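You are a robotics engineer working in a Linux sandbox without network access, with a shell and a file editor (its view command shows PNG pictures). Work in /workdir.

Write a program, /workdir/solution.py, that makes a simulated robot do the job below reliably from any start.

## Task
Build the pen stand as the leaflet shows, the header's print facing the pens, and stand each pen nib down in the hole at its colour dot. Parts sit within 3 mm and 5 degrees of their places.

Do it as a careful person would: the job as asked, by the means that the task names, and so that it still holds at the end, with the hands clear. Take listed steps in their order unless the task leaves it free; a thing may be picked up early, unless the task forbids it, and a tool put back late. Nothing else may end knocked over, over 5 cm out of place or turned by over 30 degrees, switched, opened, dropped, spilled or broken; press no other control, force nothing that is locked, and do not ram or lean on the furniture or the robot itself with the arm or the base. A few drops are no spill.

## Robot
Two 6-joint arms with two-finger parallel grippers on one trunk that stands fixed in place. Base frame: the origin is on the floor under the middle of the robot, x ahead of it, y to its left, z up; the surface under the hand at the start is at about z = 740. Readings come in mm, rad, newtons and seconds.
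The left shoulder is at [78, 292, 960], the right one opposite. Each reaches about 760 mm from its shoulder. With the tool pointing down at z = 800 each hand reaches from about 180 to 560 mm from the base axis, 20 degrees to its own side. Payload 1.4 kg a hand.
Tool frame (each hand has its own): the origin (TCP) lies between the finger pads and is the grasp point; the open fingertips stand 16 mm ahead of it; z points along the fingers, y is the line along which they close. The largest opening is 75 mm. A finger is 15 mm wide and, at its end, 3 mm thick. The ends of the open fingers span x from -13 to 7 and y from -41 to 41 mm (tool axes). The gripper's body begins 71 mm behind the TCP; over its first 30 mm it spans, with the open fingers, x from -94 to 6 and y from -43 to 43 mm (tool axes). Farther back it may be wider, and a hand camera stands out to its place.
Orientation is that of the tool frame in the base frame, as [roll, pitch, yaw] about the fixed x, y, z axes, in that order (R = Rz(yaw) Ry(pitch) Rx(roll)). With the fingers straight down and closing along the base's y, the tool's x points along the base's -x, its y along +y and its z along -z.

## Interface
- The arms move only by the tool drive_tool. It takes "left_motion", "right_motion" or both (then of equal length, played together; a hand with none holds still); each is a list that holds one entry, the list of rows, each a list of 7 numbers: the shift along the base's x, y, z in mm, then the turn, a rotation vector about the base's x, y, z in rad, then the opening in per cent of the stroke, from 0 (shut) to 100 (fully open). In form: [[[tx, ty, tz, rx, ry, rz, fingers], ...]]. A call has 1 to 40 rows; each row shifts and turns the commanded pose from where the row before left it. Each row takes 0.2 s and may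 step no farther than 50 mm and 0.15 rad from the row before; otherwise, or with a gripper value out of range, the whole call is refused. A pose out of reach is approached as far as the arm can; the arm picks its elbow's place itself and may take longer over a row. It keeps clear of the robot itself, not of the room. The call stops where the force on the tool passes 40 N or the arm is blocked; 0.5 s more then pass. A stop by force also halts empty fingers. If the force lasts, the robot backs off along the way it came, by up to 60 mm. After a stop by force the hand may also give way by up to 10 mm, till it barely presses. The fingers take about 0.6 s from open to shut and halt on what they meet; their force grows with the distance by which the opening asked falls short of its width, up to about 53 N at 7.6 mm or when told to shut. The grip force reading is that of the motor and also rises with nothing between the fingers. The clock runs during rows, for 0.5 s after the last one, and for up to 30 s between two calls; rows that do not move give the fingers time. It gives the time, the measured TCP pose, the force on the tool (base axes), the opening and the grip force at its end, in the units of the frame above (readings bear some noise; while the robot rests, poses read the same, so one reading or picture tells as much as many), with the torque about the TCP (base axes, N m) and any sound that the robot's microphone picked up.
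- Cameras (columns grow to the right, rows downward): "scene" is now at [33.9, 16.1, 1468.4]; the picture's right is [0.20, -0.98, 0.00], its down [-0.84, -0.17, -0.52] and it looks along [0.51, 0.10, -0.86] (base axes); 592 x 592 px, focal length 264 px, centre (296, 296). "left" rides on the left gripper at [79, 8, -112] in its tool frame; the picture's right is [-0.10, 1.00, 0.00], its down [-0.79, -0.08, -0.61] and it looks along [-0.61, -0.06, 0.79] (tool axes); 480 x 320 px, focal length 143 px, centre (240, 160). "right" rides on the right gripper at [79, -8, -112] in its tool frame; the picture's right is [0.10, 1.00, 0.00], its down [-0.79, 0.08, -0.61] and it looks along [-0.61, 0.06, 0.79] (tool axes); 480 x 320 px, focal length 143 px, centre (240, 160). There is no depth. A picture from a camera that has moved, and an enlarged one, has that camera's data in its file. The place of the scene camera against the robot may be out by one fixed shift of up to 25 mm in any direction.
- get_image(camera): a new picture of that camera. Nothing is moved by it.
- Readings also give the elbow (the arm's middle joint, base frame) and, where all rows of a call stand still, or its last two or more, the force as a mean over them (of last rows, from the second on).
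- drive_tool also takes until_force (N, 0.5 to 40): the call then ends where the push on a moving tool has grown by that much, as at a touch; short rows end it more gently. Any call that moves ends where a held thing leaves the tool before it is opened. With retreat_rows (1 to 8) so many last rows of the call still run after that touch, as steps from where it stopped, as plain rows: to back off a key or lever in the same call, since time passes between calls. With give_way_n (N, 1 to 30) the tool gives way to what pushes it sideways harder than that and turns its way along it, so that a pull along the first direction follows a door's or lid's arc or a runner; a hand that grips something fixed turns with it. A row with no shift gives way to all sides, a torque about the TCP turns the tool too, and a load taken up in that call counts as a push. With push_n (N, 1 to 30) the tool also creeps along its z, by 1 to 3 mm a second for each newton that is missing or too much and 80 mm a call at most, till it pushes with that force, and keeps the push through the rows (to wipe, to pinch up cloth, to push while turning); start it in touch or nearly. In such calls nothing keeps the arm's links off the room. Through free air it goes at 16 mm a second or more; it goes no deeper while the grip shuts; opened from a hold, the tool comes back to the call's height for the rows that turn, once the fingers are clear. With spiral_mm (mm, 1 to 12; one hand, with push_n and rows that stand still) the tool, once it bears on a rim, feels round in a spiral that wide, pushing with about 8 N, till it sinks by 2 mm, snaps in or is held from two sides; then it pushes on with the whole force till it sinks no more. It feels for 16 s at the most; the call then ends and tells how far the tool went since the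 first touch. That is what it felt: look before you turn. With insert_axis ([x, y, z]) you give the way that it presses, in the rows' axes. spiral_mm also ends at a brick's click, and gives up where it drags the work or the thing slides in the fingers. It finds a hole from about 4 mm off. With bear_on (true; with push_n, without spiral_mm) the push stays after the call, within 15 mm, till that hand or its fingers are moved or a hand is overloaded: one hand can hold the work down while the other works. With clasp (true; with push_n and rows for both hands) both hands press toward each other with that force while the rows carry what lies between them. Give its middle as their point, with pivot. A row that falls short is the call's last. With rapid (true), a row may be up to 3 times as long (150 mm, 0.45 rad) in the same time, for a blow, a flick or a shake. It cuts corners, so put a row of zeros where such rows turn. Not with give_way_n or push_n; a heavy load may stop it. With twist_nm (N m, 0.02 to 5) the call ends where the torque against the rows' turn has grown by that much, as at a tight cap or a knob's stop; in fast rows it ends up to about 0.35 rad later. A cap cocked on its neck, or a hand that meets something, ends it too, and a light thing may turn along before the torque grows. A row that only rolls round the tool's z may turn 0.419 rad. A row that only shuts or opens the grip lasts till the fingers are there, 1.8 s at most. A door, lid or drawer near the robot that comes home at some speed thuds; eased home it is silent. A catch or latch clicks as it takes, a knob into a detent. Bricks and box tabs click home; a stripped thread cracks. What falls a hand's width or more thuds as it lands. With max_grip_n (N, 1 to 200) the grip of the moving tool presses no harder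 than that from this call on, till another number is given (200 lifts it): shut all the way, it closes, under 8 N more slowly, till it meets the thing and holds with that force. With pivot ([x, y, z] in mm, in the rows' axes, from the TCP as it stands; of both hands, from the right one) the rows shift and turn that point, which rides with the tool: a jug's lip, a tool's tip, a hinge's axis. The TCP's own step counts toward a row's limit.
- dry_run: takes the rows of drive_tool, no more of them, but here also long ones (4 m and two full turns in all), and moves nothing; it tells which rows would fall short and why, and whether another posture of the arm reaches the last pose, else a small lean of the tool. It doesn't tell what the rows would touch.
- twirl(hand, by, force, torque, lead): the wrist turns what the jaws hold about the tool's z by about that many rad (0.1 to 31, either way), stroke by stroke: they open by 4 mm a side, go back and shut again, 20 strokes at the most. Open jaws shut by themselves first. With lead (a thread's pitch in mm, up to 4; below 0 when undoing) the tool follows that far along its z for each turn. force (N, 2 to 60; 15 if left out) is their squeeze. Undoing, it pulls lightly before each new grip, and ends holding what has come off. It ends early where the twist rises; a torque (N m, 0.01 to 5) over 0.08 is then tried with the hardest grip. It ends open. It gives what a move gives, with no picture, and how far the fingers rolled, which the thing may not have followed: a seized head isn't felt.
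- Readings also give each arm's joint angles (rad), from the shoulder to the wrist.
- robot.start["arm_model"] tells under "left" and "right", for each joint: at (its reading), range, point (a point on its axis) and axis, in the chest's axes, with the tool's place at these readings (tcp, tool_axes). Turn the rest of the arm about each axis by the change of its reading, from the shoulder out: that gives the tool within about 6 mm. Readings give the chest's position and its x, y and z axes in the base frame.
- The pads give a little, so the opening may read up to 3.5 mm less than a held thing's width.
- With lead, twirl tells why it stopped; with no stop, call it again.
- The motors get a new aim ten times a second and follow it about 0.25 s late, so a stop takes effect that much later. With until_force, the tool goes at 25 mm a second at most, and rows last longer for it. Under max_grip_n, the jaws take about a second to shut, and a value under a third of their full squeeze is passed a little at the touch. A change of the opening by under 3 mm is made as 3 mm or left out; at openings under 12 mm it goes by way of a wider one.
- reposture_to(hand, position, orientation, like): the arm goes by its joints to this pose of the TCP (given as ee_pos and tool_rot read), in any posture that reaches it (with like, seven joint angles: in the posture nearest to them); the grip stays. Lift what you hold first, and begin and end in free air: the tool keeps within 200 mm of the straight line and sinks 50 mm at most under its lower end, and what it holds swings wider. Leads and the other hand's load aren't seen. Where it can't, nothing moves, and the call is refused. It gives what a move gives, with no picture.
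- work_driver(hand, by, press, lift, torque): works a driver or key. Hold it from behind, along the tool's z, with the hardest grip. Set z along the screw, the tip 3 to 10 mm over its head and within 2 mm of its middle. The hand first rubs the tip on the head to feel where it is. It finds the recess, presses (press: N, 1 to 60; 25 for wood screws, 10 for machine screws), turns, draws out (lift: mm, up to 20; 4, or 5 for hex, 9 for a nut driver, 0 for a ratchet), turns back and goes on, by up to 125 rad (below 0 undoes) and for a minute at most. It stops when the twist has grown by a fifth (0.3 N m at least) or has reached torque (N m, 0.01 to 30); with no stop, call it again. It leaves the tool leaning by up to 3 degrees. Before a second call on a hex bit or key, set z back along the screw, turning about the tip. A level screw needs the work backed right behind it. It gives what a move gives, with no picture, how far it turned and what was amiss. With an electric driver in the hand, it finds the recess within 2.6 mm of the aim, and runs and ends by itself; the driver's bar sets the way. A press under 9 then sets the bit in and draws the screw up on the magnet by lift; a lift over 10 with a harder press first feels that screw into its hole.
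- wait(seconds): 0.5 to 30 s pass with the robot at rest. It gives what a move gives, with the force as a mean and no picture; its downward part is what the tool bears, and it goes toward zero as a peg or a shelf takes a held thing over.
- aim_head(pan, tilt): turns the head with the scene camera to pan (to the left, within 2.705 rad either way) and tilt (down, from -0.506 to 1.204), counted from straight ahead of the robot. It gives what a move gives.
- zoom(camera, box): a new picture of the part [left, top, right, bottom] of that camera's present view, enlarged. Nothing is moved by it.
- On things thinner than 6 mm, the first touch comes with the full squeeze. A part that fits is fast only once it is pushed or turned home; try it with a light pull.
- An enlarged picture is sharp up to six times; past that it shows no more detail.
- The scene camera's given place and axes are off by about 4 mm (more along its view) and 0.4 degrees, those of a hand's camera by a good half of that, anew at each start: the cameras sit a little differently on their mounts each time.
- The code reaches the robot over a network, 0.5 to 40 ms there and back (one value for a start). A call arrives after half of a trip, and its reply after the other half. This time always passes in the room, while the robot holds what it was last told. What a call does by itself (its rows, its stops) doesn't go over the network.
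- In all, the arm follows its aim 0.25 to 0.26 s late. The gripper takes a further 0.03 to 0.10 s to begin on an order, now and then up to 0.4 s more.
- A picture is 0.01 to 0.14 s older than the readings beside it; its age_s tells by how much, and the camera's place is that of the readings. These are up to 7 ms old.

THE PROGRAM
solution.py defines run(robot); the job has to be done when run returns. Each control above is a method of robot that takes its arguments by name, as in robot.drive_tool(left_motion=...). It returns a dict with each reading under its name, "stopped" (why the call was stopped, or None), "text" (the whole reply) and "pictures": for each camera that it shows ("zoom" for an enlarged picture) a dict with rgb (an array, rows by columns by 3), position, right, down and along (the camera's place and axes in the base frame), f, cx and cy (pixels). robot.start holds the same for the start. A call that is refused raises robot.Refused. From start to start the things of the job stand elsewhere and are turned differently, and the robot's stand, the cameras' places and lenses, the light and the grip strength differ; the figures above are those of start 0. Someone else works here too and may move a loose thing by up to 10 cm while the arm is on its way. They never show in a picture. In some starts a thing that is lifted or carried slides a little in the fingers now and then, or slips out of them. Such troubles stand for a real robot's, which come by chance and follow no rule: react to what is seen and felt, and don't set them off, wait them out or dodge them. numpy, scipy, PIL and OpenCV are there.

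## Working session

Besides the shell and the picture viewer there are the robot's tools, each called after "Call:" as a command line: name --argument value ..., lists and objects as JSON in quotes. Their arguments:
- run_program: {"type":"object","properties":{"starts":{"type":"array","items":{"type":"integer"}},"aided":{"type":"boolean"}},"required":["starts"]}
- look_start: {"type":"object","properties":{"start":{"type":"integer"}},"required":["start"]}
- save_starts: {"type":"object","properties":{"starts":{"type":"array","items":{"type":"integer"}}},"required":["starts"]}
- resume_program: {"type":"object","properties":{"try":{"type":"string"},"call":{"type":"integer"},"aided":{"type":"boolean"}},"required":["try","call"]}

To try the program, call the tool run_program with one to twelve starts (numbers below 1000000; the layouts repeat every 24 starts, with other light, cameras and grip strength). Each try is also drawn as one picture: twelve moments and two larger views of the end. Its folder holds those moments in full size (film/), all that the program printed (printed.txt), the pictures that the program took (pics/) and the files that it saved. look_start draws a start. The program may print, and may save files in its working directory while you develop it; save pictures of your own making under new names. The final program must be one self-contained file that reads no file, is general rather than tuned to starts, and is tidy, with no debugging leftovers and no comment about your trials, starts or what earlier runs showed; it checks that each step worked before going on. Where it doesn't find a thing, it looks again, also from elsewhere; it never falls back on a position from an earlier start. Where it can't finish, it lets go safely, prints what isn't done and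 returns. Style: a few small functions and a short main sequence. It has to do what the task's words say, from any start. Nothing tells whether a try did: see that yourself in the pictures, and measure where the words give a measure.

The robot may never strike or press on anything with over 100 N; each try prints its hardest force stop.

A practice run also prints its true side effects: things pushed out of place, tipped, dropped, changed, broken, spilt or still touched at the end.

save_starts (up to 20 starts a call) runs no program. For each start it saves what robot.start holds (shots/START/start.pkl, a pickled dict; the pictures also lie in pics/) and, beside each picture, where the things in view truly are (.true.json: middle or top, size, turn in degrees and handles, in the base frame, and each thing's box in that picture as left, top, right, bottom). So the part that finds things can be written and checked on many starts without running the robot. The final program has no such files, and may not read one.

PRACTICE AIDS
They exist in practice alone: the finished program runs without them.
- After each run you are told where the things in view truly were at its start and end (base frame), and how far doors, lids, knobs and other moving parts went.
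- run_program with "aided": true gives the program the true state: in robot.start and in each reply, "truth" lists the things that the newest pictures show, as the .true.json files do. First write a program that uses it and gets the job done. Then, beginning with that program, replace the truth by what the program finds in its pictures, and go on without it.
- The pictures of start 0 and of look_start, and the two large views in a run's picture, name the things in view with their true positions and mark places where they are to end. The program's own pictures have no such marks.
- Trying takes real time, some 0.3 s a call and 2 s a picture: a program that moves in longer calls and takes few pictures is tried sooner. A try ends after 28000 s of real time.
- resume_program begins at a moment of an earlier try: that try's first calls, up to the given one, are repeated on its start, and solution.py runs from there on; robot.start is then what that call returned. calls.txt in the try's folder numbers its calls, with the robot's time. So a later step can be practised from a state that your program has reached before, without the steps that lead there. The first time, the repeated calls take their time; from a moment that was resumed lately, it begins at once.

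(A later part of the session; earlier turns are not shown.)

```bash
cd /workdir; cat src/see.py
```

```text
# ---------------------------------------------------------------- moving about and looking

def free_way(cell, arm, q, *margins):
    """A route for an arm to joint readings, past the things and the other arm, with the widest margin that will do; or None."""
    beside = np.concatenate(arm.other.solids(arm.other.q, arm.other.width))
    obstacles = np.concatenate([cell.obstacles(arm.load), beside])
    for margin in margins if arm.room(q, beside) > 25 else ():
        route = Router(arm, q, obstacles, margin).route()
        log('   route', arm.hand, route and len(route), margin, round(arm.room(arm.q, obstacles)), round(arm.room(q, obstacles)))  #DBG
        if route:
            return route
    return None


def go(cell, arm, q, margin=22, polite=False):
    """Take an arm to joint readings by a free way. The other arm makes room if it has to, unless this one is to be polite."""
    route = free_way(cell, arm, q, margin)
    if not route and not polite and (retreat := free_way(cell, arm.other, parking(cell, arm.other), 30, 15)):
        arm.other.sweep(retreat)
    route = route or free_way(cell, arm, q, margin, margin / 2)
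    if not route:
        raise Trouble(f'the {arm.name} finds no free way')
    arm.sweep(route)


def park(cell, *arms):
    """Take arms out of the scene camera's view of the table."""
    for arm in arms:
        q = parking(cell, arm)
        if np.abs(q - arm.q).max() > 0.1:
            go(cell, arm, q, 30)


def watch(cell, arm, part, slot=None):
    """Put a hand's camera where it sees a part well, and the slot that it is to go into."""
    for q in plan_watch(cell, arm, part, slot):
        with contextlib.suppress(Trouble):
            return q is arm.q or go(cell, arm, q, polite=True)


def at_rest(cell, thing):
    """Whether a thing can rest as it is: in a slot, or neither in the air nor deep in other things."""
    return (not thing.fallen or abs(gap(thing.shape.at(thing.T), cell.obstacles(thing))) < 14
            or any(offset(thing.T, slot.T, thing.guides)[0] < 12 for slot in (thing.origin, thing.place)))


def best_pose(cell, thing, view, poses):
    """Try a thing, with what it holds, in each pose, and leave it in the one that fits the picture best. Gives a score."""
    group, scene, ranked = cell.group(thing), cell.scene(), []
    for thing.local in poses:
        thing.doubt = spread(0, 0)
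        thing.stir(14)
        fit = Fit([view.camera.parent, thing], scene).add(view, *group)
        hits = np.concatenate([e.hits * (1 - 0.65 * view.taken[view.pixels(e.uv)]) for e in fit.sets]) * at_rest(cell, thing)
        alike = [likeness(view.colour(apply(t.T, t.shape.spots), scene, t), t.tint) for t in group if t.tint is not None]
        colour = 0.4 + 0.6 * np.mean(alike or 1)
        ranked.append((colour * (2 * hits.sum() - len(hits)), colour * hits.sum() / (len(hits) + 8), len(ranked), thing.local))
        fit.undo()
    _, score, _, thing.local = max(ranked)
    log('find', thing.name, view.camera.name, np.round(sorted(r[:2] for r in ranked)[::-1][:4], 2).tolist(), p6(thing.T))  #DBG
    return score


def tell_ends(view, pen):
    """Tell a lying pen's nib from its cap by the bands of colour along it: table, nib, grip, barrel, cap, table."""
    def misfit(T):
        bands = np.take((0, 1, 2, 3, 2, 0), np.searchsorted((2, 12.3, 48, 118, 148), apply(inv(T), line)[:, 2]))
        return sum(np.abs(colours[bands == k] - np.median(colours[bands == k], 0)).sum() for k in range(4))

    line = np.arange(-22, 170, 0.5)[:, None] * Z
    colours = view.sample(view.project(apply(pen.T, line))[None])[0]
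    log('   ends', [round(min(misfit(pose((0, 0, z), rx(a)) @ back(74)) for z in range(54, 95))) for a in (0, np.pi)])  #DBG
    pen.local = pen.local @ min((pose((0, 0, z), rx(a)) @ back(74) for z in range(54, 95) for a in (0, np.pi)), key=misfit)


def guesses(cell, thing, view):
    """Where a picture of the table suggests that a thing is. What has fallen may also lie on a holder, or be in its slot."""
    poses, eye = scan_table(view, cell.group(thing), thing.rests, thing.yaws), view.camera.T[:3, 3]
    if not thing.fallen:
        return poses
    return poses + [pose((eye - T[:3, 3]) * 24 / (eye[2] - T[2, 3])) @ T for T in poses] + [thing.berth.T, thing.place.T]


def locate(cell, thing, camera):
    """Search one camera's view of the table for a thing, and make sure in a close view. Tells whether it is found."""
    def shoot(points):
        view = cell.shoot(camera, points)
        view.discount([t for t in cell.things if t not in cell.group(thing)], (cell.leaflet, cell.header))
        return view

    table = shoot(TABLE_TOP)
    if camera is cell.eye and cell.backdrop:
        table.discount_old(cell.backdrop)
    if best_pose(cell, thing, table, guesses(cell, thing, table)) < 0.35:
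        return False
    spot = min((thing.T @ inv(rest) for rest in thing.rests), key=lambda T: -T[2, 2])
    poses = [thing.T] + [spot @ turn @ rest for turn in HALF_TURNS for rest in thing.rests]
    close = shoot(corners(*cell.group(thing)))
    score = best_pose(cell, thing, close, poses)
    if thing in cell.pens and thing.T[2, 2] < 0.8:
        tell_ends(close, thing)
    return score > 0.5


def find(cell, thing):
    """Search the whole table for a thing: with the scene camera, then with the camera of each free hand."""
    for arm in [None] + [arm for arm in cell.arms if not arm.load]:
        thing.local = AWAY
        park(cell, *cell.arms)
        if arm:
            go(cell, arm, LOOKOUT, 45)
        if locate(cell, thing, arm.camera if arm else cell.eye):
            return park(cell, *cell.arms)
    thing.local = AWAY
    raise Trouble(f'the {thing.name} is not to be seen')


def survey(cell):
    """Find everything, and set the scene camera right by the things' known sizes and the level table."""
    holders = [thing for thing in cell.things if thing.parent is None]
    for thing in holders:
        find(cell, thing)
    holders.remove(cell.leaflet)
    for part in cell.parts:
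        if part.parent:
            part.doubt = spread((1, 1, 0.2), np.multiply(part.wobble, 5) + (0, 0, 0.5))
    fit = Fit([cell.head, *holders, *(part for part in cell.parts if part.parent)], cell.things)
    for thing in holders:
        view = cell.shoot(cell.eye, corners(*cell.group(thing)))
        for member in cell.group(thing):
            fit.add(view, member)
    fit.keep()
    log('survey', p6(cell.head.T), np.round([fit.support(t) for t in cell.things], 2))  #DBG
    cell.head.doubt, cell.rack.home, cell.backdrop = spread(0, 0), cell.rack.T, cell.shoot(cell.eye, TABLE_TOP)
    cell.front = corners(*cell.things)[:, 0].min() - 15
    cell.backdrop.blank([thing for thing in cell.things if thing is not cell.leaflet])


def calibrate(cell, arm):
    """Find how a hand's camera sits against the fingers, and how far the arm's readings are out."""
    go(cell, arm, LOOKOUT, 45)
    fingers = list(arm.fingers.values())
    view = cell.shoot(arm.camera, np.vstack([apply(f.T, f.shape.samples[:, :3]) for f in fingers]))
    fit = Fit([arm.camera], []).add(view, *fingers)
    snap(cell, fit); log('mount', p6(inv(arm.mount) @ arm.camera.local))  #DBG
    fit.keep()
    things = [t for t in cell.things if t not in (cell.block, cell.leaflet)]
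    fit = Fit([arm], cell.scene()).add(cell.shoot(arm.camera, corners(*things, cell.leaflet)), *things)
    snap(cell, fit)  #DBG
    if fit.support(*things) < 0.55:
        fit.undo()
        raise Trouble(f'the camera of the {arm.name} does not show the table as expected')
    fit.keep()
    arm.calibrated = True
    log('bias', arm.hand, np.degrees(arm.bias[:6]), arm.bias[6:])  #DBG


def measure(cell, arms, *groups, around=None):
    """Measure groups of things, and with them the arms, in new pictures from the scene camera and the hands' cameras.

    What doesn't agree is searched for more widely, and a view that still doesn't is left out.
    The first of each group has to show.
    """
    def fit_to(views):
        fit = Fit([*arms, *things], cell.scene())
        for group, view in itertools.product(groups, views):
            fit.add(view, *group)
        snap(cell, fit)  #DBG
        return fit, [view for view in views if fit.support(*things, camera=view.camera, unseen=0.8) > 0.62]

    things = [thing for group in groups for thing in group]
    cameras = [cell.eye] + [arm.camera for arm in arms]
    views = [cell.shoot(camera, corners(*things) if around is None else around) for camera in cameras]
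    for body in (*arms, *things):
        body.stir(1)
    fit, good = fit_to(views)
    suspects = [t for t in things if fit.support(t, unseen=0.8) < 0.52]
    suspects += [arm for arm, view in zip(arms, views[1:]) if view not in good]
    if suspects:
        log('   SUSPECTS', [b.name for b in suspects])  #DBG
        fit.undo()
        for body in suspects:
            body.stir(7)
        fit, good = fit_to(views)
    if 0 < len(good) < len(views):
        log('   DROPPED', [v.camera.name for v in views if v not in good])  #DBG
        fit.undo()
        fit, good = fit_to(good)
    missing = [group[0] for group in groups if fit.support(group[0]) < 0.3 or not good]
    if missing:
        fit.undo()
        raise Trouble(f'the {missing[0].name} is not where it was')
    fit.keep()
    return fit


def inspect(cell, part):
    """See from two sides how a fallen part lies; it may have fallen into its place."""
    arm = min((arm for arm in cell.arms if not arm.load), key=lambda arm: SIGN[arm.hand] * part.T[1, 3])
    watch(cell, arm, part)
    seen = measure(cell, [arm], cell.group(cell.base), [part]).support(part, camera=arm.camera)
    log('FALLEN', part.name, p6(part.T), apply(part.T, part.shape.middle))  #DBG
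    park(cell, arm)
    if seen < 0.45:
        raise Trouble(f'the {part.name} is not where it seemed to be')
    if max(offset(part.T, part.place.T, part.guides)) < 3:
        part.sit(part.place)


def confirm(cell, thing):
    """See that a thing is where it is thought to be, and that its parts are still in it."""
    if thing.fallen:
        return inspect(cell, thing)
    fit = measure(cell, [], cell.group(thing))
    for part in cell.group(thing)[1:]:
        log('   review', part.name, round(fit.support(part, unseen=0.8), 2))  #DBG
        if fit.support(part, unseen=0.8) < 0.25:
            part.come_loose(AWAY)


def review(cell):
    """Look at all that stands or lies loose, and search for what is not where it was. What is lost may cover something else."""
    for thing in (thing for thing in cell.things if thing.local is AWAY):
        with contextlib.suppress(Trouble):
            find(cell, thing)
    for thing in (thing for thing in cell.things if thing.parent is None and thing is not cell.leaflet):
        if thing.local is not AWAY:
            with contextlib.suppress(Trouble):
                confirm(cell, thing)
                continue
        find(cell, thing)
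        confirm(cell, thing)
```

```bash
cd /workdir; cat src/job.py
```

```text
# ---------------------------------------------------------------- gripping and placing

def lower(arm, T):
    """Lower the tool to T; where it meets a rim it lifts and tries again a little to the side. Tells whether it got there."""
    for shift in ((0, 0, 0), (0, 1.5, 0), (0, -1.5, 0), (1.5, 0, 0), (-1.5, 0, 0)):
        if any(shift):
            above = up(arm.T[2, 3] - T[2, 3] + 4) @ T
            arm.trace([above, above @ pose(shift), above @ pose(shift)], SHAKE)
        arm.slide(T @ pose(shift), 3, SHAKE)
        log('    lower', shift, p6(inv(T) @ arm.T), round(arm.T[2, 3] - T[2, 3], 1))  #DBG
        if arm.T[2, 3] - T[2, 3] < 3.2:
            return True
    return False


def surround(cell, arm, thing, grasp, opening):
    """Bring the open fingers round a thing, looking on the way."""
    arms = cell.arms if arm.other.load is thing else [arm]
    arm.grip(opening)
    go(cell, arm, arm.joints(thing.T @ grasp @ back(BACK)), polite=arm.other in arms)
    measure(cell, arms, cell.group(thing))
    arm.settle(thing.T @ grasp @ back(14), 2)
    measure(cell, arms, cell.group(thing), around=apply(thing.T @ grasp, box(*[(-60, 60)] * 3).corners))
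    if thing in cell.parts:
        arm.settle(thing.T @ grasp, 1.3, tries=3)
    else:
        arm.settle(thing.T @ grasp @ back(7), 0.8)
        if not lower(arm, up(-1.5) @ thing.T @ grasp):
            raise Trouble(f'the fingers do not get round the rim of the {thing.name}')
    log('   at grasp', p6(inv(thing.T @ grasp) @ arm.T))  #DBG


def take_hold(cell, arm, thing, grasp, width, opening):
    surround(cell, arm, thing, grasp, opening)
    arm.grip(0)
    log('   width', thing.name, arm.width)  #DBG
    if not arm.holds(width):
        arm.grip(opening)
        raise Trouble(f'the fingers missed the {thing.name}')


def let_go(arm, opening):
    """Open a little, so that what was held comes to rest between the fingers; then open wide and draw back."""
    arm.relax()
    arm.load = None
    if opening > arm.width + 8:
        arm.grip(arm.width + 4.5)
    arm.grip(opening)
    arm.slide(arm.T @ back(BACK), 7, SHAKE)


def carry(part, plan):
    """From now on a part rides with the hand that has gripped it."""
    part.parent, part.local, part.doubt, plan.arm.load, plan.arm.plan = plan.arm, inv(plan.after), spread(0, 0), part, plan
    part.loosen((2, 0.7, 2), (0.8, 1.5, 0.8), plan.after)


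def pick(cell, part, plan):
    """Grip a part and lift it clear of its berth. Should that have to be done again, another grip is preferred."""
    arm, grip, berth = plan.arm, part.grips[plan.number], part.berth
    log('PICK', part.name, arm.hand, round(plan.ease, 2), p6(plan.before), plan.openings)  #DBG
    part.grips[plan.number] = grip._replace(merit=grip.merit - 0.1)
    take_hold(cell, arm, part, plan.before, plan.width, plan.openings[0])
    berth.parent, berth.local = part.parent, part.local @ plan.before @ inv(plan.after)
    carry(part, plan)
    for _ in range(2):
        short = berth.lift + offset(berth.T, part.T, part.guides)[1]
        if short > 8:
            arm.settle(raised(arm, short), 4, pace=5, tries=2)
            measure(cell, [arm], [part])
            log('   in hand', p6(part.local @ plan.after), arm.width)  #DBG


def hand_over(cell, part):
    """Pass a part from one hand to the other in the air."""
    T, give, take = plan_handover(cell, part)
    log('HANDOVER', part.name, p6(T), give.arm.hand, p6(give.after), p6(take.after))  #DBG
    if not give.arm.load:
        pick(cell, part, give)
    park(cell, take.arm)
    go(cell, give.arm, give.arm.joints(T @ inv(part.local)))
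    go(cell, take.arm, take.arm.joints(part.T @ take.after @ back(FAR)), polite=True)
    take_hold(cell, take.arm, part, take.after, take.width, take.width + WIDE)
    carry(part, take)
    let_go(give.arm, give.width + 10)
    measure(cell, cell.arms, [part])
    log('   in hand', p6(part.local @ take.after), take.arm.width)  #DBG
    park(cell, give.arm)


def seat(cell, arm, part, slot):
    """Bring a held part over a slot by sight and lower it in."""
    def tool(height):
        return up(height) @ slot.T @ inv(part.local)

    def check(height):
        measure(cell, cell.arms, *[cell.group(holder) for holder in slot.chain()[1:]], [part])
        log('   part off', height, p6(inv(up(height) @ slot.T) @ part.T), 'in hand', p6(part.local @ arm.plan.after))  #DBG
        return offset(part.T, up(height) @ slot.T, part.guides)

    hover = slot.depth + 4
    for height in (slot.lift, hover, hover):
        part.stir(3)
        check(height)
        for n in range(4):
            arm.settle(tool(hover + 3 * (n == 0)), 1.2 if n == 0 else 0.6, apply(part.local, part.guides), pace=5, tries=3)
            if check(hover)[0] < (3 if not slot.parent else 0.9 if n else 0.5):
                break
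        if all(lower(arm, tool(h)) for h in np.linspace(slot.depth - 7, slot.fall, 1 + slot.depth // 30)):
            arm.slide(tool(slot.fall - 2), 3, SHAKE)
            aside, above = check(0)
            if not slot.parent or aside < 4.5 and above < slot.fall + 2.5:
                return
        arm.slide(tool(hover + 3), 4, SHAKE)
    raise Trouble(f'the {part.name} does not go in')


def deliver(cell, part, slot):
    """Put a part into a slot, with the other hand's camera looking on, and see that it sits there."""
    plan = plan_transfer(cell, part, slot)
    if not plan:
        raise Trouble(f'no hand can take the {part.name} there')
    arm = plan.arm
    if arm.load:
        part.local, arm.plan = inv(plan.after), plan
    else:
        pick(cell, part, plan)
    sabotage(cell, arm, part, slot)  #DBG
    go(cell, arm, arm.joints(slot.far() @ inv(part.local)))
    watch(cell, arm.other, part, slot)
    seat(cell, arm, part, slot)
    part.sit(slot)
    in_holder, on_its_own = spread((0.7, 0.7, 1.5), np.multiply(part.wobble, 5) + 0.3), spread((3, 3, 0.5), (0.5, 0.5, 2))
    part.doubt = in_holder if slot.parent else on_its_own
    let_go(arm, plan.openings[1])
    measure(cell, cell.arms, cell.group(part))
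    log('SEATED', part.name, p6(inv(slot.local) @ part.local))  #DBG
    if slot.parent and max(offset(part.local, slot.local, part.guides)) > 4:
        part.come_loose(part.T)
        raise Trouble(f'the {part.name} is not home')


# ---------------------------------------------------------------- the steps of the job

def slide(cell, thing, goal):
    """Pinch a thing's rim and slide it over the table, stroke by stroke."""
    marks = rect(0, 0, 150, 150, 0)
    for _ in range(5):
        if offset(thing.T, goal, marks)[0] < 6:
            return
        way = plan_glide(cell, thing, goal)
        stroke = way is not None and plan_stroke(cell, thing, way)
        if not stroke:
            break
        arm, (grasp, _, width), n = stroke
        opening = width + (WIDE if thing is cell.base else 5)
        log('STROKE', thing.name, arm.hand, p6(grasp), n, len(way), p6(way[n - 1]))  #DBG
        park(cell, arm.other)
        take_hold(cell, arm, thing, grasp, width, opening)
        arm.trace(way[:n] @ grasp, SHAKE)
        for attempt in range(3):
            thing.local, thing.doubt = level(arm.T @ inv(grasp)), on_table(4, 3) + spread(0.5, 0.3)
            measure(cell, [arm], cell.group(thing))
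            log('   slid', p6(inv(way[n - 1]) @ thing.T))  #DBG
            if attempt == 2 or n < len(way) or offset(thing.T, goal, marks)[0] < 3:
                break
            arm.slide(level(goal) @ inv(level(thing.T)) @ arm.intended(), 4, SHAKE)
        let_go(arm, opening)
        thing.local, thing.doubt = level(thing.T), on_table(2, 1)
        measure(cell, [arm], cell.group(thing))
    raise Trouble(f'the {thing.name} cannot be slid to where it is needed')


def arrange(cell):
    """Slide the base to where the arms can do all that is left, having moved the step block if it is in the way."""
    spot, wait = plan_layout(cell)
    if wait:
        deliver(cell, cell.block, wait)
    slide(cell, cell.base, spot)
    cell.arranged = True


def insert(cell, part):
    """Put a part into the stand; by way of another slot or of the other hand if no one grip will do."""
    if part is cell.header and part.parent is cell.rack:
        slide(cell, cell.rack, plan_rack(cell)[1])
    if not plan_transfer(cell, part, part.place):
        if slot := plan_detour(cell, part):
            deliver(cell, part, slot)
        else:
            hand_over(cell, part)
    deliver(cell, part, part.place)


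def leans(cell):
    """Whether the header, which has play in its slot, has tipped out of the upright."""
    return cell.header.parent is cell.base and offset(cell.header.T, cell.header.place.T, [(0, 0, 120)])[0] > 2.6


def straighten(cell):
    """Nudge a leaning header upright between the fingers, without gripping it."""
    header = cell.header
    for _ in range(2):
        plan = leans(cell) and plan_transfer(cell, header, header.place)
        if not plan:
            return
        log('STRAIGHTEN', plan.arm.hand, p6(inv(header.place.local) @ header.local), p6(plan.before), plan.openings)  #DBG
        surround(cell, plan.arm, header, plan.before, plan.openings[0])
        plan.arm.grip(plan.width + 4)
        plan.arm.settle(header.place.T @ plan.before, 1, pace=3)
        let_go(plan.arm, plan.openings[1])
        header.sit(header.place)
        header.stir(5)
        measure(cell, [plan.arm], cell.group(cell.base))
        log('   now', p6(inv(header.place.local) @ header.local))  #DBG


def match_pens(cell):
    """Give each pen the hole whose dot has its colour, and put the pens in the leaflet's order: the back row first."""
    def colours(patches):
        view = cell.shoot(cell.eye, np.vstack(patches))
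        return [view.colour(points) for points in patches]

    park(cell, *cell.arms)
    for holder in (cell.base, cell.tray):
        measure(cell, [], cell.group(holder))
    spots = [(cell.header, (x, -1.5, 126.5), 4) for x in BACK_HOLES] + [(cell.base, (x, -70, 11), 3) for x in FRONT_HOLES]
    spots = [apply(thing.T, np.add(p, [r * np.array([np.cos(a), 0, np.sin(a)]) for a in range(12)])) for thing, p, r in spots]
    caps = [apply(pen.T, [(0, 0, z) for z in range(124, 143, 2)]) for pen in cell.pens]
    dots, tints = colours(spots), colours(caps)
    log('dots', np.round(dots).tolist(), 'caps', np.round(tints).tolist())  #DBG
    cost = norm(chroma(dots)[:, None] - chroma(tints))
    order, holes = linear_sum_assignment(cost)[1], [pen.place for pen in cell.pens]
    log('order', order, cost.round(2).tolist())  #DBG
    cell.parts[6:] = cell.pens = [cell.pens[k] for k in order]
    for pen, k, hole in zip(cell.pens, order, holes):
        pen.tint, pen.place = tints[k], hole


def withdraw(cell, arm):
    """Bring a hand out from among the things, with its load if it still has one."""
    with contextlib.suppress(Trouble):
        arm.relax()
    if arm.load and not arm.holds(arm.plan.width):
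        arm.load.come_loose(AWAY)
        arm.load = None
    if not arm.load and arm.opening < 12:
        arm.grip(arm.width + 8)
    if arm.room(arm.q, cell.obstacles(arm.load)) < 8:
        with contextlib.suppress(Trouble):
            arm.slide(raised(arm, arm.load.place.depth + 10) if arm.load else arm.T @ back(30), 6, SHAKE)


def take_stock(cell):
    """Clear the view, and learn where everything is."""
    if cell.backdrop:
        for arm in cell.arms:
            withdraw(cell, arm)
        park(cell, *cell.arms)
        review(cell)
    else:
        survey(cell)
    for arm in cell.arms:
        if not arm.calibrated:
            calibrate(cell, arm)


def missing(cell):
    return [part for part in cell.parts if part.parent is not cell.base]


def build(cell):
    """Do what is left of the job, in the leaflet's order."""
    take_stock(cell)
    if cell.block in missing(cell) and not (cell.arranged and ease_of_building(cell, 0.03)):
        arrange(cell)
    while todo := missing(cell):
        checkpoint(cell)  #DBG
        straighten(cell)
        if todo[0].tint is None:
            match_pens(cell)
        else:
            insert(cell, todo[0])
    checkpoint(cell)  #DBG
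    straighten(cell)
    park(cell, *cell.arms)
    review(cell)
    log('END', *(f'\n   {p.name} {p6(inv(p.place.local) @ p.local)}' for p in cell.parts))  #DBG


def put_away(cell, arm):
    """Put what a hand holds back where it came from. Failing that, lower it till it meets something and let it go."""
    with contextlib.suppress(Trouble):
        deliver(cell, arm.load, arm.load.berth)
    if arm.load:
        with contextlib.suppress(Trouble):
            while (room := arm.room(arm.q, cell.obstacles(arm.load))) > 2:
                arm.slide(up(-room) @ arm.intended(), 5)
        let_go(arm, arm.width + 10)


def give_up(cell):
    """Empty the hands and take them away."""
    for arm in cell.arms:
        with contextlib.suppress(Trouble, cell.robot.Refused):
            withdraw(cell, arm)
            if arm.load:
                put_away(cell, arm)
            park(cell, arm)
    print('Not done:', ', '.join(part.name for part in missing(cell)) or 'the last check')


def run(robot):
    robot = Counting(robot)  #DBG
    cell = Cell(robot)
    restore(cell)  #DBG
    attempts = collections.Counter()
    while attempts[len(missing(cell))] < 6:
        attempts[len(missing(cell))] += 1
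        try:
            build(cell)
            if not missing(cell) and not leans(cell):
                return print('The pen stand is built and filled.')
        except (Trouble, robot.Refused) as trouble:
            print(f'Taking stock, as {trouble}.')
            log('TROUBLE', trouble, 'call', robot.n)  #DBG
    give_up(cell)
```

```bash
cd /workdir; sed -n 95,215p runs/036_start89/log.txt | cut -c1-220
```

```text
    settle left [-0.08  0.23  0.49 -0.12  0.14 -0.07] 0.7 [ 0.11 -0.27 -0.06 -0.1  -0.04  0.06]
    settle left [-0.09 -0.57 -0.15 -0.09 -0.2   0.1 ] 0.6 [ 0.13 -0.34  0.05 -0.19 -0.03  0.04]
    settle left [ 0.86 -0.09  0.71  0.    0.08 -0.01] 1.2 [ 0.09 -0.36  0.09 -0.19 -0.1   0.04]
  look 22 base:97/99/98 rights:97/92/90 leftsi:93/87/91 all 97/95/95 z 1.0
   part off 19 [ 0.2  -1.13 -0.97 -0.12 -0.01 -0.1 ] in hand [-2.05 -0.29  1.83 -0.42 -0.3   0.27]
    settle left [ 0.53  0.13  0.16  0.01 -0.17  0.04] 0.6 [ 0.08 -0.35  0.01 -0.14 -0.09  0.02]
  look 23 base:97/98/98 rights:98/91/87 leftsi:90/87/94 all 98/94/95 z 0.9
   part off 19 [-0.38  0.3  -0.4   0.22  0.04 -0.03] in hand [-1.97 -0.34  1.88 -0.43 -0.32  0.29]
    lower (0, 0, 0) [ 0.37  0.11  0.31 -0.   -0.11 -0.07] -0.4
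  look 24 base:98/98/96 rights:96/91/89 leftsi:77/84/90 all 96/94/94 z 0.9
   part off 0 [-0.23  0.26 -0.07  0.07 -0.09 -0.  ] in hand [-1.98 -0.37  1.46 -0.46 -0.25  0.3 ]
  look 25 leftsi:94/87/82 base:98/98/95 rights:98/93/90 all 98/95/91 z 1.4
SEATED left side panel [-0.    0.24 -0.54 -0.04  0.16  0.03]
CHECKPOINT 134 t 221.5
PICK step block right 0.25 [  40.     -0.     32.   -179.32    0.     15.69] (np.int64(52), np.int64(92))
   route right 1 22 60 2
  look 26 stepbl:91/95 all 91/95 z 1.8
    settle right [ 0.79 -0.34 -0.67 -0.16  0.7   0.34] 1.2 [0. 0. 0. 0. 0. 0.]
  look 27 stepbl:91/95 all 91/95 z 0.5
    settle right [ 1.08 -1.52 -3.22 -0.23  1.58  0.47] 3.9 [0. 0. 0. 0. 0. 0.]
    settle right [-0.89 -2.69 -0.48 -0.02  0.77  0.2 ] 2.8 [-0.27 -0.27  1.18 -1.72 -1.02 -0.54]
    settle right [-0.17 -2.14 -0.84 -0.14  1.11  0.14] 2.3 [-0.39 -0.63  1.69 -1.72 -1.32 -0.73]
   at grasp [-0.17 -2.14 -0.84 -0.14  1.11  0.14]
   width step block 41.8
    settle right [ 1.59 -1.52  1.05 -0.33  1.39  0.49] 2.6 [-0.5  -0.87  1.72 -1.72 -1.58 -0.85]
  look 28 stepbl:89/91 all 89/91 z 1.3
   in hand [-0.63  0.18  1.02 -0.17 -0.7  -0.63] 41.8
   route left 2 30 25 60
   route right 2 22 12 13
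   watch 7 [np.float64(0.315), np.float64(0.371), np.float64(0.371)] False
   route left 2 22 60 49
  look 29 base:98/98/98 rights:97/98/83 leftsi:80/90/82 stepbl:96/96/94 all 99/96/93 z 2.9
   part off 120 [-1.37  4.25 -0.93 -0.2  -2.58 -0.46] in hand [-0.58  0.07  0.55 -0.34 -0.86 -0.54]
    settle right [ 1.35 -3.74  1.3  -0.7   3.    0.59] 9.0 [0. 0. 0. 0. 0. 0.]
    settle right [ 0.21 -4.56 -3.09  0.25  0.78  0.35] 5.8 [-0.57 -1.72  1.72 -1.72 -1.72 -0.9 ]
    settle right [ 0.01 -5.18 -3.44  0.46  0.76  0.18] 6.7 [-0.58 -1.72  1.72 -1.72 -1.72 -1.07]
  look 30 base:98/98/98 rights:94/96/80 leftsi:80/84/80 stepbl:90/94/89 all 96/93/89 z 1.3
   part off 10 [ 1.74  6.01  6.05  0.44 -0.77 -0.21] in hand [-0.69  0.07  0.69 -0.37 -0.94 -0.55]
    settle right [ 0.5  -5.25 -3.2   0.36  0.65  0.19] 6.5 [-0.59 -1.72  1.72 -1.72 -1.72 -1.14]
    settle right [ 0.22 -5.48 -3.26  0.34  0.82  0.02] 6.8 [-0.57 -1.72  1.72 -1.72 -1.72 -1.18]
    settle right [-0.05 -5.51 -3.71  0.44  0.76 -0.09] 7.2 [-0.58 -1.72  1.72 -1.72 -1.72 -1.19]
  look 31 base:98/98/97 rights:93/94/79 leftsi:80/91/80 stepbl:94/89/92 all 96/94/89 z 1.0
   part off 10 [ 1.32  5.9   3.63  0.47 -0.71 -0.07] in hand [-0.64  0.07  0.68 -0.38 -0.99 -0.56]
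    settle right [-0.16 -5.46 -3.83  0.47  0.88 -0.13] 7.3 [-0.59 -1.72  1.72 -1.72 -1.72 -1.18]
    settle right [ 0.8  -5.46 -3.48  0.37  0.77 -0.01] 7.0 [-0.61 -1.72  1.72 -1.72 -1.72 -1.17]
    settle right [ 0.89 -4.75 -3.1   0.29  0.72  0.21] 6.1 [-0.59 -1.72  1.72 -1.72 -1.72 -1.15]
  look 32 base:98/98/97 rights:93/97/82 leftsi:80/88/80 stepbl:90/90/91 all 95/94/90 z 1.0
   part off 10 [ 1.27  4.74  2.03  0.22 -0.72 -0.18] in hand [-0.76  0.13  0.81 -0.39 -0.98 -0.58]
    settle right [-0.25 -5.37 -4.1   0.48  0.76  0.13] 7.3 [-0.57 -1.72  1.72 -1.72 -1.72 -1.19]
    settle right [-0.66 -5.61 -4.95  0.46  0.76  0.02] 8.0 [-0.58 -1.72  1.72 -1.72 -1.72 -1.26]
    settle right [-0.03 -5.16 -3.23  0.46  0.76  0.02] 6.6 [-0.61 -1.72  1.72 -1.72 -1.72 -1.29]
  look 33 base:98/98/97 rights:94/95/76 leftsi:80/88/80 stepbl:94/90/88 all 96/94/87 z 0.8
   part off 10 [ 1.41  5.36  3.02  0.43 -0.81 -0.09] in hand [-0.66  0.14  0.62 -0.41 -0.99 -0.59]
    lower (0, 0, 0) [-1.15 -7.11 -7.22  0.92  0.6  -0.2 ] 7.4
    lower (0, 1.5, 0) [-0.64 -4.83 -7.09  0.97  0.37 -0.19] 7.1
    lower (0, -1.5, 0) [-0.76 -9.38 -6.77  0.81  0.44 -0.08] 6.9
    lower (1.5, 0, 0) [ 1.27 -6.65 -7.61  0.88  0.72 -0.09] 7.4
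    lower (-1.5, 0, 0) [-1.79 -6.17 -6.82  0.91  0.5   0.09] 7.1
  look 34 base:98/98/97 rights:92/98/81 leftsi:80/87/80 stepbl:94/92/89 all 95/94/89 z 0.9
   part off 10 [ 1.01  5.26  6.89  0.31 -0.15 -0.04] in hand [-0.63  0.14  0.89 -0.44 -1.63 -0.63]
    settle right [ 1.27 -5.18 -4.19  0.57  0.54  0.04] 7.4 [-0.62 -1.72  1.72 -1.72 -1.72 -1.32]
    settle right [ 0.33 -5.99 -4.97  0.5   0.72 -0.08] 8.4 [-0.57 -1.72  1.72 -1.72 -1.72 -1.29]
    settle right [ 0.83 -4.94 -3.56  0.38  0.84  0.25] 6.6 [-0.55 -1.72  1.72 -1.72 -1.72 -1.26]
  look 35 base:98/98/98 rights:92/94/76 leftsi:80/91/80 stepbl:94/95/89 all 95/95/87 z 1.1
   part off 10 [ 2.79  5.51  5.81  0.31 -0.72 -0.4 ] in hand [-0.52  0.12  0.7  -0.42 -1.77 -0.62]
    settle right [ 0.61 -4.92 -3.52  0.33  0.71  0.06] 6.5 [-0.54 -1.72  1.72 -1.72 -1.72 -1.32]
    settle right [ 0.33 -4.55 -3.16  0.59  0.81 -0.17] 6.3 [-0.52 -1.72  1.72 -1.72 -1.72 -1.33]
    settle right [-0.73 -4.86 -3.71  0.51  0.7  -0.28] 6.8 [-0.55 -1.72  1.72 -1.72 -1.72 -1.31]
  look 36 base:98/98/98 rights:91/96/82 leftsi:80/88/80 stepbl:94/90/89 all 95/94/90 z 0.5
   part off 10 [ 0.38  5.01  2.97  0.51 -0.74  0.17] in hand [-0.6   0.12  0.8  -0.43 -1.74 -0.62]
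    settle right [ 0.32 -5.36 -4.27  0.31  0.75  0.15] 7.3 [-0.59 -1.72  1.72 -1.72 -1.72 -1.28]
    settle right [ 0.64 -4.53 -3.    0.46  0.86 -0.02] 6.1 [-0.58 -1.72  1.72 -1.72 -1.72 -1.31]
    settle right [ 0.5  -4.74 -3.37  0.5   0.74 -0.13] 6.5 [-0.59 -1.72  1.72 -1.72 -1.72 -1.32]
  look 37 base:98/98/97 rights:90/97/81 leftsi:80/87/80 stepbl:94/90/92 all 94/94/90 z 1.3
   part off 10 [ 0.28  4.78  3.21  0.54 -0.68  0.16] in hand [-0.61  0.15  0.9  -0.45 -1.74 -0.61]
    settle right [ 0.43 -4.79 -2.96  0.42  0.57 -0.07] 6.1 [-0.59 -1.72  1.72 -1.72 -1.72 -1.29]
    settle right [ 0.79 -4.65 -3.1   0.57  0.57  0.16] 6.2 [-0.58 -1.72  1.72 -1.72 -1.72 -1.26]
    settle right [ 0.77 -4.26 -2.31  0.45  0.57  0.16] 5.3 [-0.55 -1.72  1.72 -1.72 -1.72 -1.3 ]
  look 38 base:98/98/97 rights:91/96/81 leftsi:80/88/80 stepbl:94/90/91 all 95/94/90 z 0.9
   part off 10 [ 2.06  4.58  1.46  0.4  -0.68 -0.27] in hand [-0.64  0.17  0.88 -0.44 -1.72 -0.61]
    lower (0, 0, 0) [-2.07 -6.91 -6.49  1.1   0.07 -0.22] 6.8
    lower (0, 1.5, 0) [-2.51 -4.45 -6.57  0.92  0.25 -0.28] 6.9
    lower (0, -1.5, 0) [-2.04 -8.23 -6.51  1.07  0.47 -0.18] 6.8
    lower (1.5, 0, 0) [ 0.89 -6.8  -7.55  1.11  0.54  0.1 ] 7.4
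    lower (-1.5, 0, 0) [-1.68 -5.07 -6.09  0.85  0.26 -0.  ] 6.3
  look 39 base:98/98/98 rights:94/96/83 leftsi:80/86/80 stepbl:94/92/83 all 96/94/90 z 1.0
   part off 10 [ 1.39  5.76  5.37  0.63 -0.22 -0.27] in hand [-0.55  0.11  0.97 -0.43 -2.31 -0.56]
    settle right [ 0.41 -4.08 -2.2   0.49  0.5   0.05] 5.1 [-0.54 -1.72  1.72 -1.72 -1.72 -1.33]
    settle right [ 0.86 -3.73 -1.56  0.37  0.39  0.06] 4.5 [-0.53 -1.72  1.72 -1.72 -1.72 -1.35]
    settle right [-0.6  -4.29 -3.07  0.69  0.67  0.22] 5.8 [-0.5  -1.72  1.72 -1.72 -1.72 -1.35]
  look 40 base:98/98/98 rights:93/95/80 leftsi:80/88/80 stepbl:94/91/95 all 96/94/90 z 0.7
   part off 10 [ 0.51  5.1   5.64  0.66 -0.61 -0.37] in hand [-0.52  0.08  0.96 -0.43 -2.37 -0.55]
    settle right [ 0.29 -4.19 -3.71  0.62  0.43  0.11] 6.1 [-0.54 -1.72  1.72 -1.72 -1.72 -1.47]
    settle right [ 0.75 -4.16 -1.78  0.5   0.6  -0.01] 5.1 [-0.53 -1.72  1.72 -1.72 -1.72 -1.51]
    settle right [ 0.2  -3.92 -2.02  0.37  0.78 -0.13] 4.9 [-0.52 -1.72  1.72 -1.72 -1.72 -1.5 ]
  look 41 base:98/98/97 rights:93/96/83 leftsi:80/88/80 stepbl:94/90/92 all 96/94/91 z 0.9
   part off 10 [ 0.26  3.78  1.72  0.38 -0.63  0.18] in hand [-0.54  0.07  1.03 -0.43 -2.45 -0.57]
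    settle right [ 0.52 -3.98 -3.53  0.48  0.62 -0.23] 6.0 [-0.55 -1.72  1.72 -1.72 -1.72 -1.5 ]
    settle right [ 1.05 -3.93 -3.29  0.61  0.68 -0.12] 5.9 [-0.55 -1.72  1.72 -1.72 -1.72 -1.44]
    settle right [ 0.52 -3.98 -3.42  0.62  0.51 -0.  ] 5.9 [-0.55 -1.72  1.72 -1.72 -1.72 -1.4 ]
  look 42 base:98/98/97 rights:93/95/81 leftsi:80/88/80 stepbl:90/90/92 all 95/94/90 z 0.8
   part off 10 [ 0.88  4.42  2.93  0.59 -0.65 -0.09] in hand [-0.68  0.1   1.04 -0.46 -2.33 -0.54]
    settle right [ 1.06 -3.62 -2.84  0.46  0.53 -0.1 ] 5.3 [-0.54 -1.72  1.72 -1.72 -1.72 -1.41]
    settle right [ 1.23 -3.52 -1.46  0.5   0.7   0.12] 4.6 [-0.51 -1.72  1.72 -1.72 -1.72 -1.36]
    settle right [ 0.5  -3.48 -3.88  0.37  0.65  0.01] 5.8 [-0.51 -1.72  1.72 -1.72 -1.72 -1.4 ]
  look 43 base:98/98/97 rights:94/96/80 leftsi:80/89/80 stepbl:94/87/92 all 96/94/89 z 0.8
   part off 10 [ 2.2   3.84  3.16  0.37 -0.75 -0.19] in hand [-0.57  0.12  0.91 -0.44 -2.29 -0.5 ]
    lower (0, 0, 0) [-1.81 -5.43 -6.83  0.99  0.32 -0.07] 7.1
    lower (0, 1.5, 0) [-1.41 -3.68 -6.4   0.85  0.32 -0.25] 6.6
    lower (0, -1.5, 0) [-0.88 -7.15 -6.45  0.73  0.33 -0.25] 6.6
    lower (1.5, 0, 0) [ 0.05 -4.52 -6.58  0.97  0.26 -0.13] 6.6
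    lower (-1.5, 0, 0) [-1.46 -4.69 -6.69  1.01  0.5   0.03] 6.9
TROUBLE the step block does not go in call 262
   route left 3 30 47 60
   route right None 30 10 56
   route left 1 30 60 60
   route right None 30 10 56
   route right None 15.0 10 56
TROUBLE the right hand finds no free way call 266
   route right None 30 9 56
   route left 1 30 60 60
```

```bash
cd /workdir; sed -n 128,165p runs/036_start89/calls.txt | cut -c1-400; ls runs/036_start89 | head -30; grep -n "right" runs/036_start89/log.txt | sed -n 1,60p | cut -c1-160
```

```text
128 215.1 s drive_tool
129 216.2 s drive_tool
130 217.8 s drive_tool
131 221.5 s drive_tool
132 221.6 s zoom
133 221.6 s zoom
134 221.7 s zoom
135 223.3 s drive_tool
136 229.5 s drive_tool
137 229.5 s zoom
138 229.6 s zoom
139 232.7 s drive_tool
140 232.7 s zoom
141 232.8 s zoom
142 235.5 s drive_tool
143 238.0 s drive_tool
144 240.4 s drive_tool
145 241.7 s drive_tool
146 245.3 s drive_tool
147 245.3 s zoom
148 245.4 s zoom
149 252.1 s drive_tool
150 257.8 s drive_tool
151 267.1 s drive_tool
152 267.1 s zoom
153 267.2 s zoom
154 267.2 s zoom
155 274.4 s drive_tool
156 277.4 s drive_tool
157 279.7 s drive_tool
158 279.8 s zoom
159 279.8 s zoom
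160 279.9 s zoom
161 282.8 s drive_tool
162 285.2 s drive_tool
163 287.5 s drive_tool
164 287.6 s zoom
165 287.6 s zoom
calls.txt
ck0050.pkl
ck0088.pkl
ck0134.pkl
ck0277.pkl
ck0402.pkl
ck0489.pkl
ck0630.pkl
ck0753.pkl
ck0876.pkl
ck0999.pkl
ck1125.pkl
ck1166.pkl
ck1226.pkl
ck1268.pkl
ck1274.pkl
ck1323.pkl
ck1365.pkl
ck1409.pkl
ck1458.pkl
ck1503.pkl
film
film.png
log.txt
look001.jpg
look002.jpg
look003.jpg
look004.jpg
look005.jpg
look006.jpg
2:   route right 1 30 60 58
19:  look 2 base:99 rack:85 plater:84 penblo:96 rights:94 leftsi:98 header:97 frontp:92 backpl:97 pen:92 pen:95 pen:94 pen:87 pen:87 all 94 z 1.4
21:   route right 1 45 59 60
24:  look 4 base:91 rack:92 plater:59 penblo:97 rights:96 leftsi:87 header:82 frontp:96 backpl:97 pen:83 pen:83 pen:76 pen:89 pen:93 all 89 z 1.2
25:bias right [-0.37  0.05  0.21  0.44  0.37  2.25] [-2.51 -6.54 -0.96]
27:STROKE base right [  0.  55.  32. 180.  -0.   0.] 41 41 [ 440. -100.  740.    0.    0.  -84.]
29:   route right 1 22 60 39
31:    settle right [ 0.82 -0.36  0.4  -0.08 -0.1  -0.09] 0.9 [0. 0. 0. 0. 0. 0.]
33:    settle right [ 0.02 -0.12  0.43 -0.23  0.    0.12] 0.4 [0. 0. 0. 0. 0. 0.]
43:PICK right side panel right 0.25 [   0.     23.71   86.59 -117.56  117.56   18.62] (np.int64(55), np.int64(55))
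44:   route right 3 22 38 23
45:  look 10 rights:85/97 rack:87/85 leftsi:73/94 header:80/98 all 85/95 z 2.7
46:    settle right [ 0.86  0.14  1.87 -0.22  0.02  0.08] 2.1 [0. 0. 0. 0. 0. 0.]
47:    settle right [ 0.28 -0.75 -0.48  0.15  0.24 -0.03] 1.0 [ 0.06 -0.02 -0.35  0.32  0.2  -0.01]
48:  look 11 rights:88/96 rack:86/88 leftsi:80/88 header:80/95 all 88/92 z 1.3
49:    settle right [ 0.43  0.09  0.95  0.12 -0.01 -0.1 ] 1.0 [ 0.06 -0.02 -0.35  0.32  0.2  -0.01]
51:   width right side panel 4.3
52:    settle right [ 3.19 -0.05  2.32  0.11  0.51 -0.07] 4.1 [ 0.06 -0.02 -0.35  0.32  0.2  -0.01]
53:    settle right [-0.9  -0.1  -2.07  0.12 -0.01 -0.16] 2.3 [ 0.05  0.08 -0.86  0.5   0.11  0.02]
54:  look 12 rights:96/89 all 96/89 z 1.0
56:   route right 3 22 20 19
59:  look 13 base:97/99/98 rights:91/89/87 all 95/96/95 z 3.7
61:    settle right [ 2.25 -0.14  1.75 -0.01  0.28 -0.11] 3.2 [0. 0. 0. 0. 0. 0.]
62:    settle right [ 0.74 -0.02  2.04  0.21  0.1   0.05] 2.2 [-0.01 -0.07 -0.34  0.18  0.06  0.07]
63:    settle right [ 0.11  0.18  0.14 -0.08  0.06  0.05] 0.4 [-0.04 -0.2  -0.38  0.28 -0.04  0.02]
64:  look 14 base:97/99/99 rights:94/95/83 all 96/98/95 z 0.8
67:  look 15 base:97/99/97 rights:96/91/83 all 97/97/94 z 1.2
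69:  look 16 rights:92/94/84 base:97/99/98 all 96/98/94 z 1.3
70:SEATED right side panel [ 0.21 -0.1  -0.36  0.01 -0.12  0.09]
83:   route right None 30 25 56
84:   route right 2 15 25 56
87:   route right 1 22 57 60
88:  look 20 base:97/98/97 rights:98/92/92 leftsi:80/85/91 all 96/94/95 z 2.9
93:  look 21 base:99/98/97 rights:98/92/89 leftsi:86/85/90 all 98/94/94 z 1.8
98:  look 22 base:97/99/98 rights:97/92/90 leftsi:93/87/91 all 97/95/95 z 1.0
101:  look 23 base:97/98/98 rights:98/91/87 leftsi:90/87/94 all 98/94/95 z 0.9
104:  look 24 base:98/98/96 rights:96/91/89 leftsi:77/84/90 all 96/94/94 z 0.9
106:  look 25 leftsi:94/87/82 base:98/98/95 rights:98/93/90 all 98/95/91 z 1.4
109:PICK step block right 0.25 [  40.     -0.     32.   -179.32    0.     15.69] (np.int64(52), np.int64(92))
110:   route right 1 22 60 2
112:    settle right [ 0.79 -0.34 -0.67 -0.16  0.7   0.34] 1.2 [0. 0. 0. 0. 0. 0.]
114:    settle right [ 1.08 -1.52 -3.22 -0.23  1.58  0.47] 3.9 [0. 0. 0. 0. 0. 0.]
115:    settle right [-0.89 -2.69 -0.48 -0.02  0.77  0.2 ] 2.8 [-0.27 -0.27  1.18 -1.72 -1.02 -0.54]
116:    settle right [-0.17 -2.14 -0.84 -0.14  1.11  0.14] 2.3 [-0.39 -0.63  1.69 -1.72 -1.32 -0.73]
119:    settle right [ 1.59 -1.52  1.05 -0.33  1.39  0.49] 2.6 [-0.5  -0.87  1.72 -1.72 -1.58 -0.85]
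123:   route right 2 22 12 13
126:  look 29 base:98/98/98 rights:97/98/83 leftsi:80/90/82 stepbl:96/96/94 all 99/96/93 z 2.9
128:    settle right [ 1.35 -3.74  1.3  -0.7   3.    0.59] 9.0 [0. 0. 0. 0. 0. 0.]
129:    settle right [ 0.21 -4.56 -3.09  0.25  0.78  0.35] 5.8 [-0.57 -1.72  1.72 -1.72 -1.72 -0.9 ]
130:    settle right [ 0.01 -5.18 -3.44  0.46  0.76  0.18] 6.7 [-0.58 -1.72  1.72 -1.72 -1.72 -1.07]
131:  look 30 base:98/98/98 rights:94/96/80 leftsi:80/84/80 stepbl:90/94/89 all 96/93/89 z 1.3
133:    settle right [ 0.5  -5.25 -3.2   0.36  0.65  0.19] 6.5 [-0.59 -1.72  1.72 -1.72 -1.72 -1.14]
134:    settle right [ 0.22 -5.48 -3.26  0.34  0.82  0.02] 6.8 [-0.57 -1.72  1.72 -1.72 -1.72 -1.18]
135:    settle right [-0.05 -5.51 -3.71  0.44  0.76 -0.09] 7.2 [-0.58 -1.72  1.72 -1.72 -1.72 -1.19]
136:  look 31 base:98/98/97 rights:93/94/79 leftsi:80/91/80 stepbl:94/89/92 all 96/94/89 z 1.0
138:    settle right [-0.16 -5.46 -3.83  0.47  0.88 -0.13] 7.3 [-0.59 -1.72  1.72 -1.72 -1.72 -1.18]
139:    settle right [ 0.8  -5.46 -3.48  0.37  0.77 -0.01] 7.0 [-0.61 -1.72  1.72 -1.72 -1.72 -1.17]
140:    settle right [ 0.89 -4.75 -3.1   0.29  0.72  0.21] 6.1 [-0.59 -1.72  1.72 -1.72 -1.72 -1.15]
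141:  look 32 base:98/98/97 rights:93/97/82 leftsi:80/88/80 stepbl:90/90/91 all 95/94/90 z 1.0
143:    settle right [-0.25 -5.37 -4.1   0.48  0.76  0.13] 7.3 [-0.57 -1.72  1.72 -1.72 -1.72 -1.19]
```

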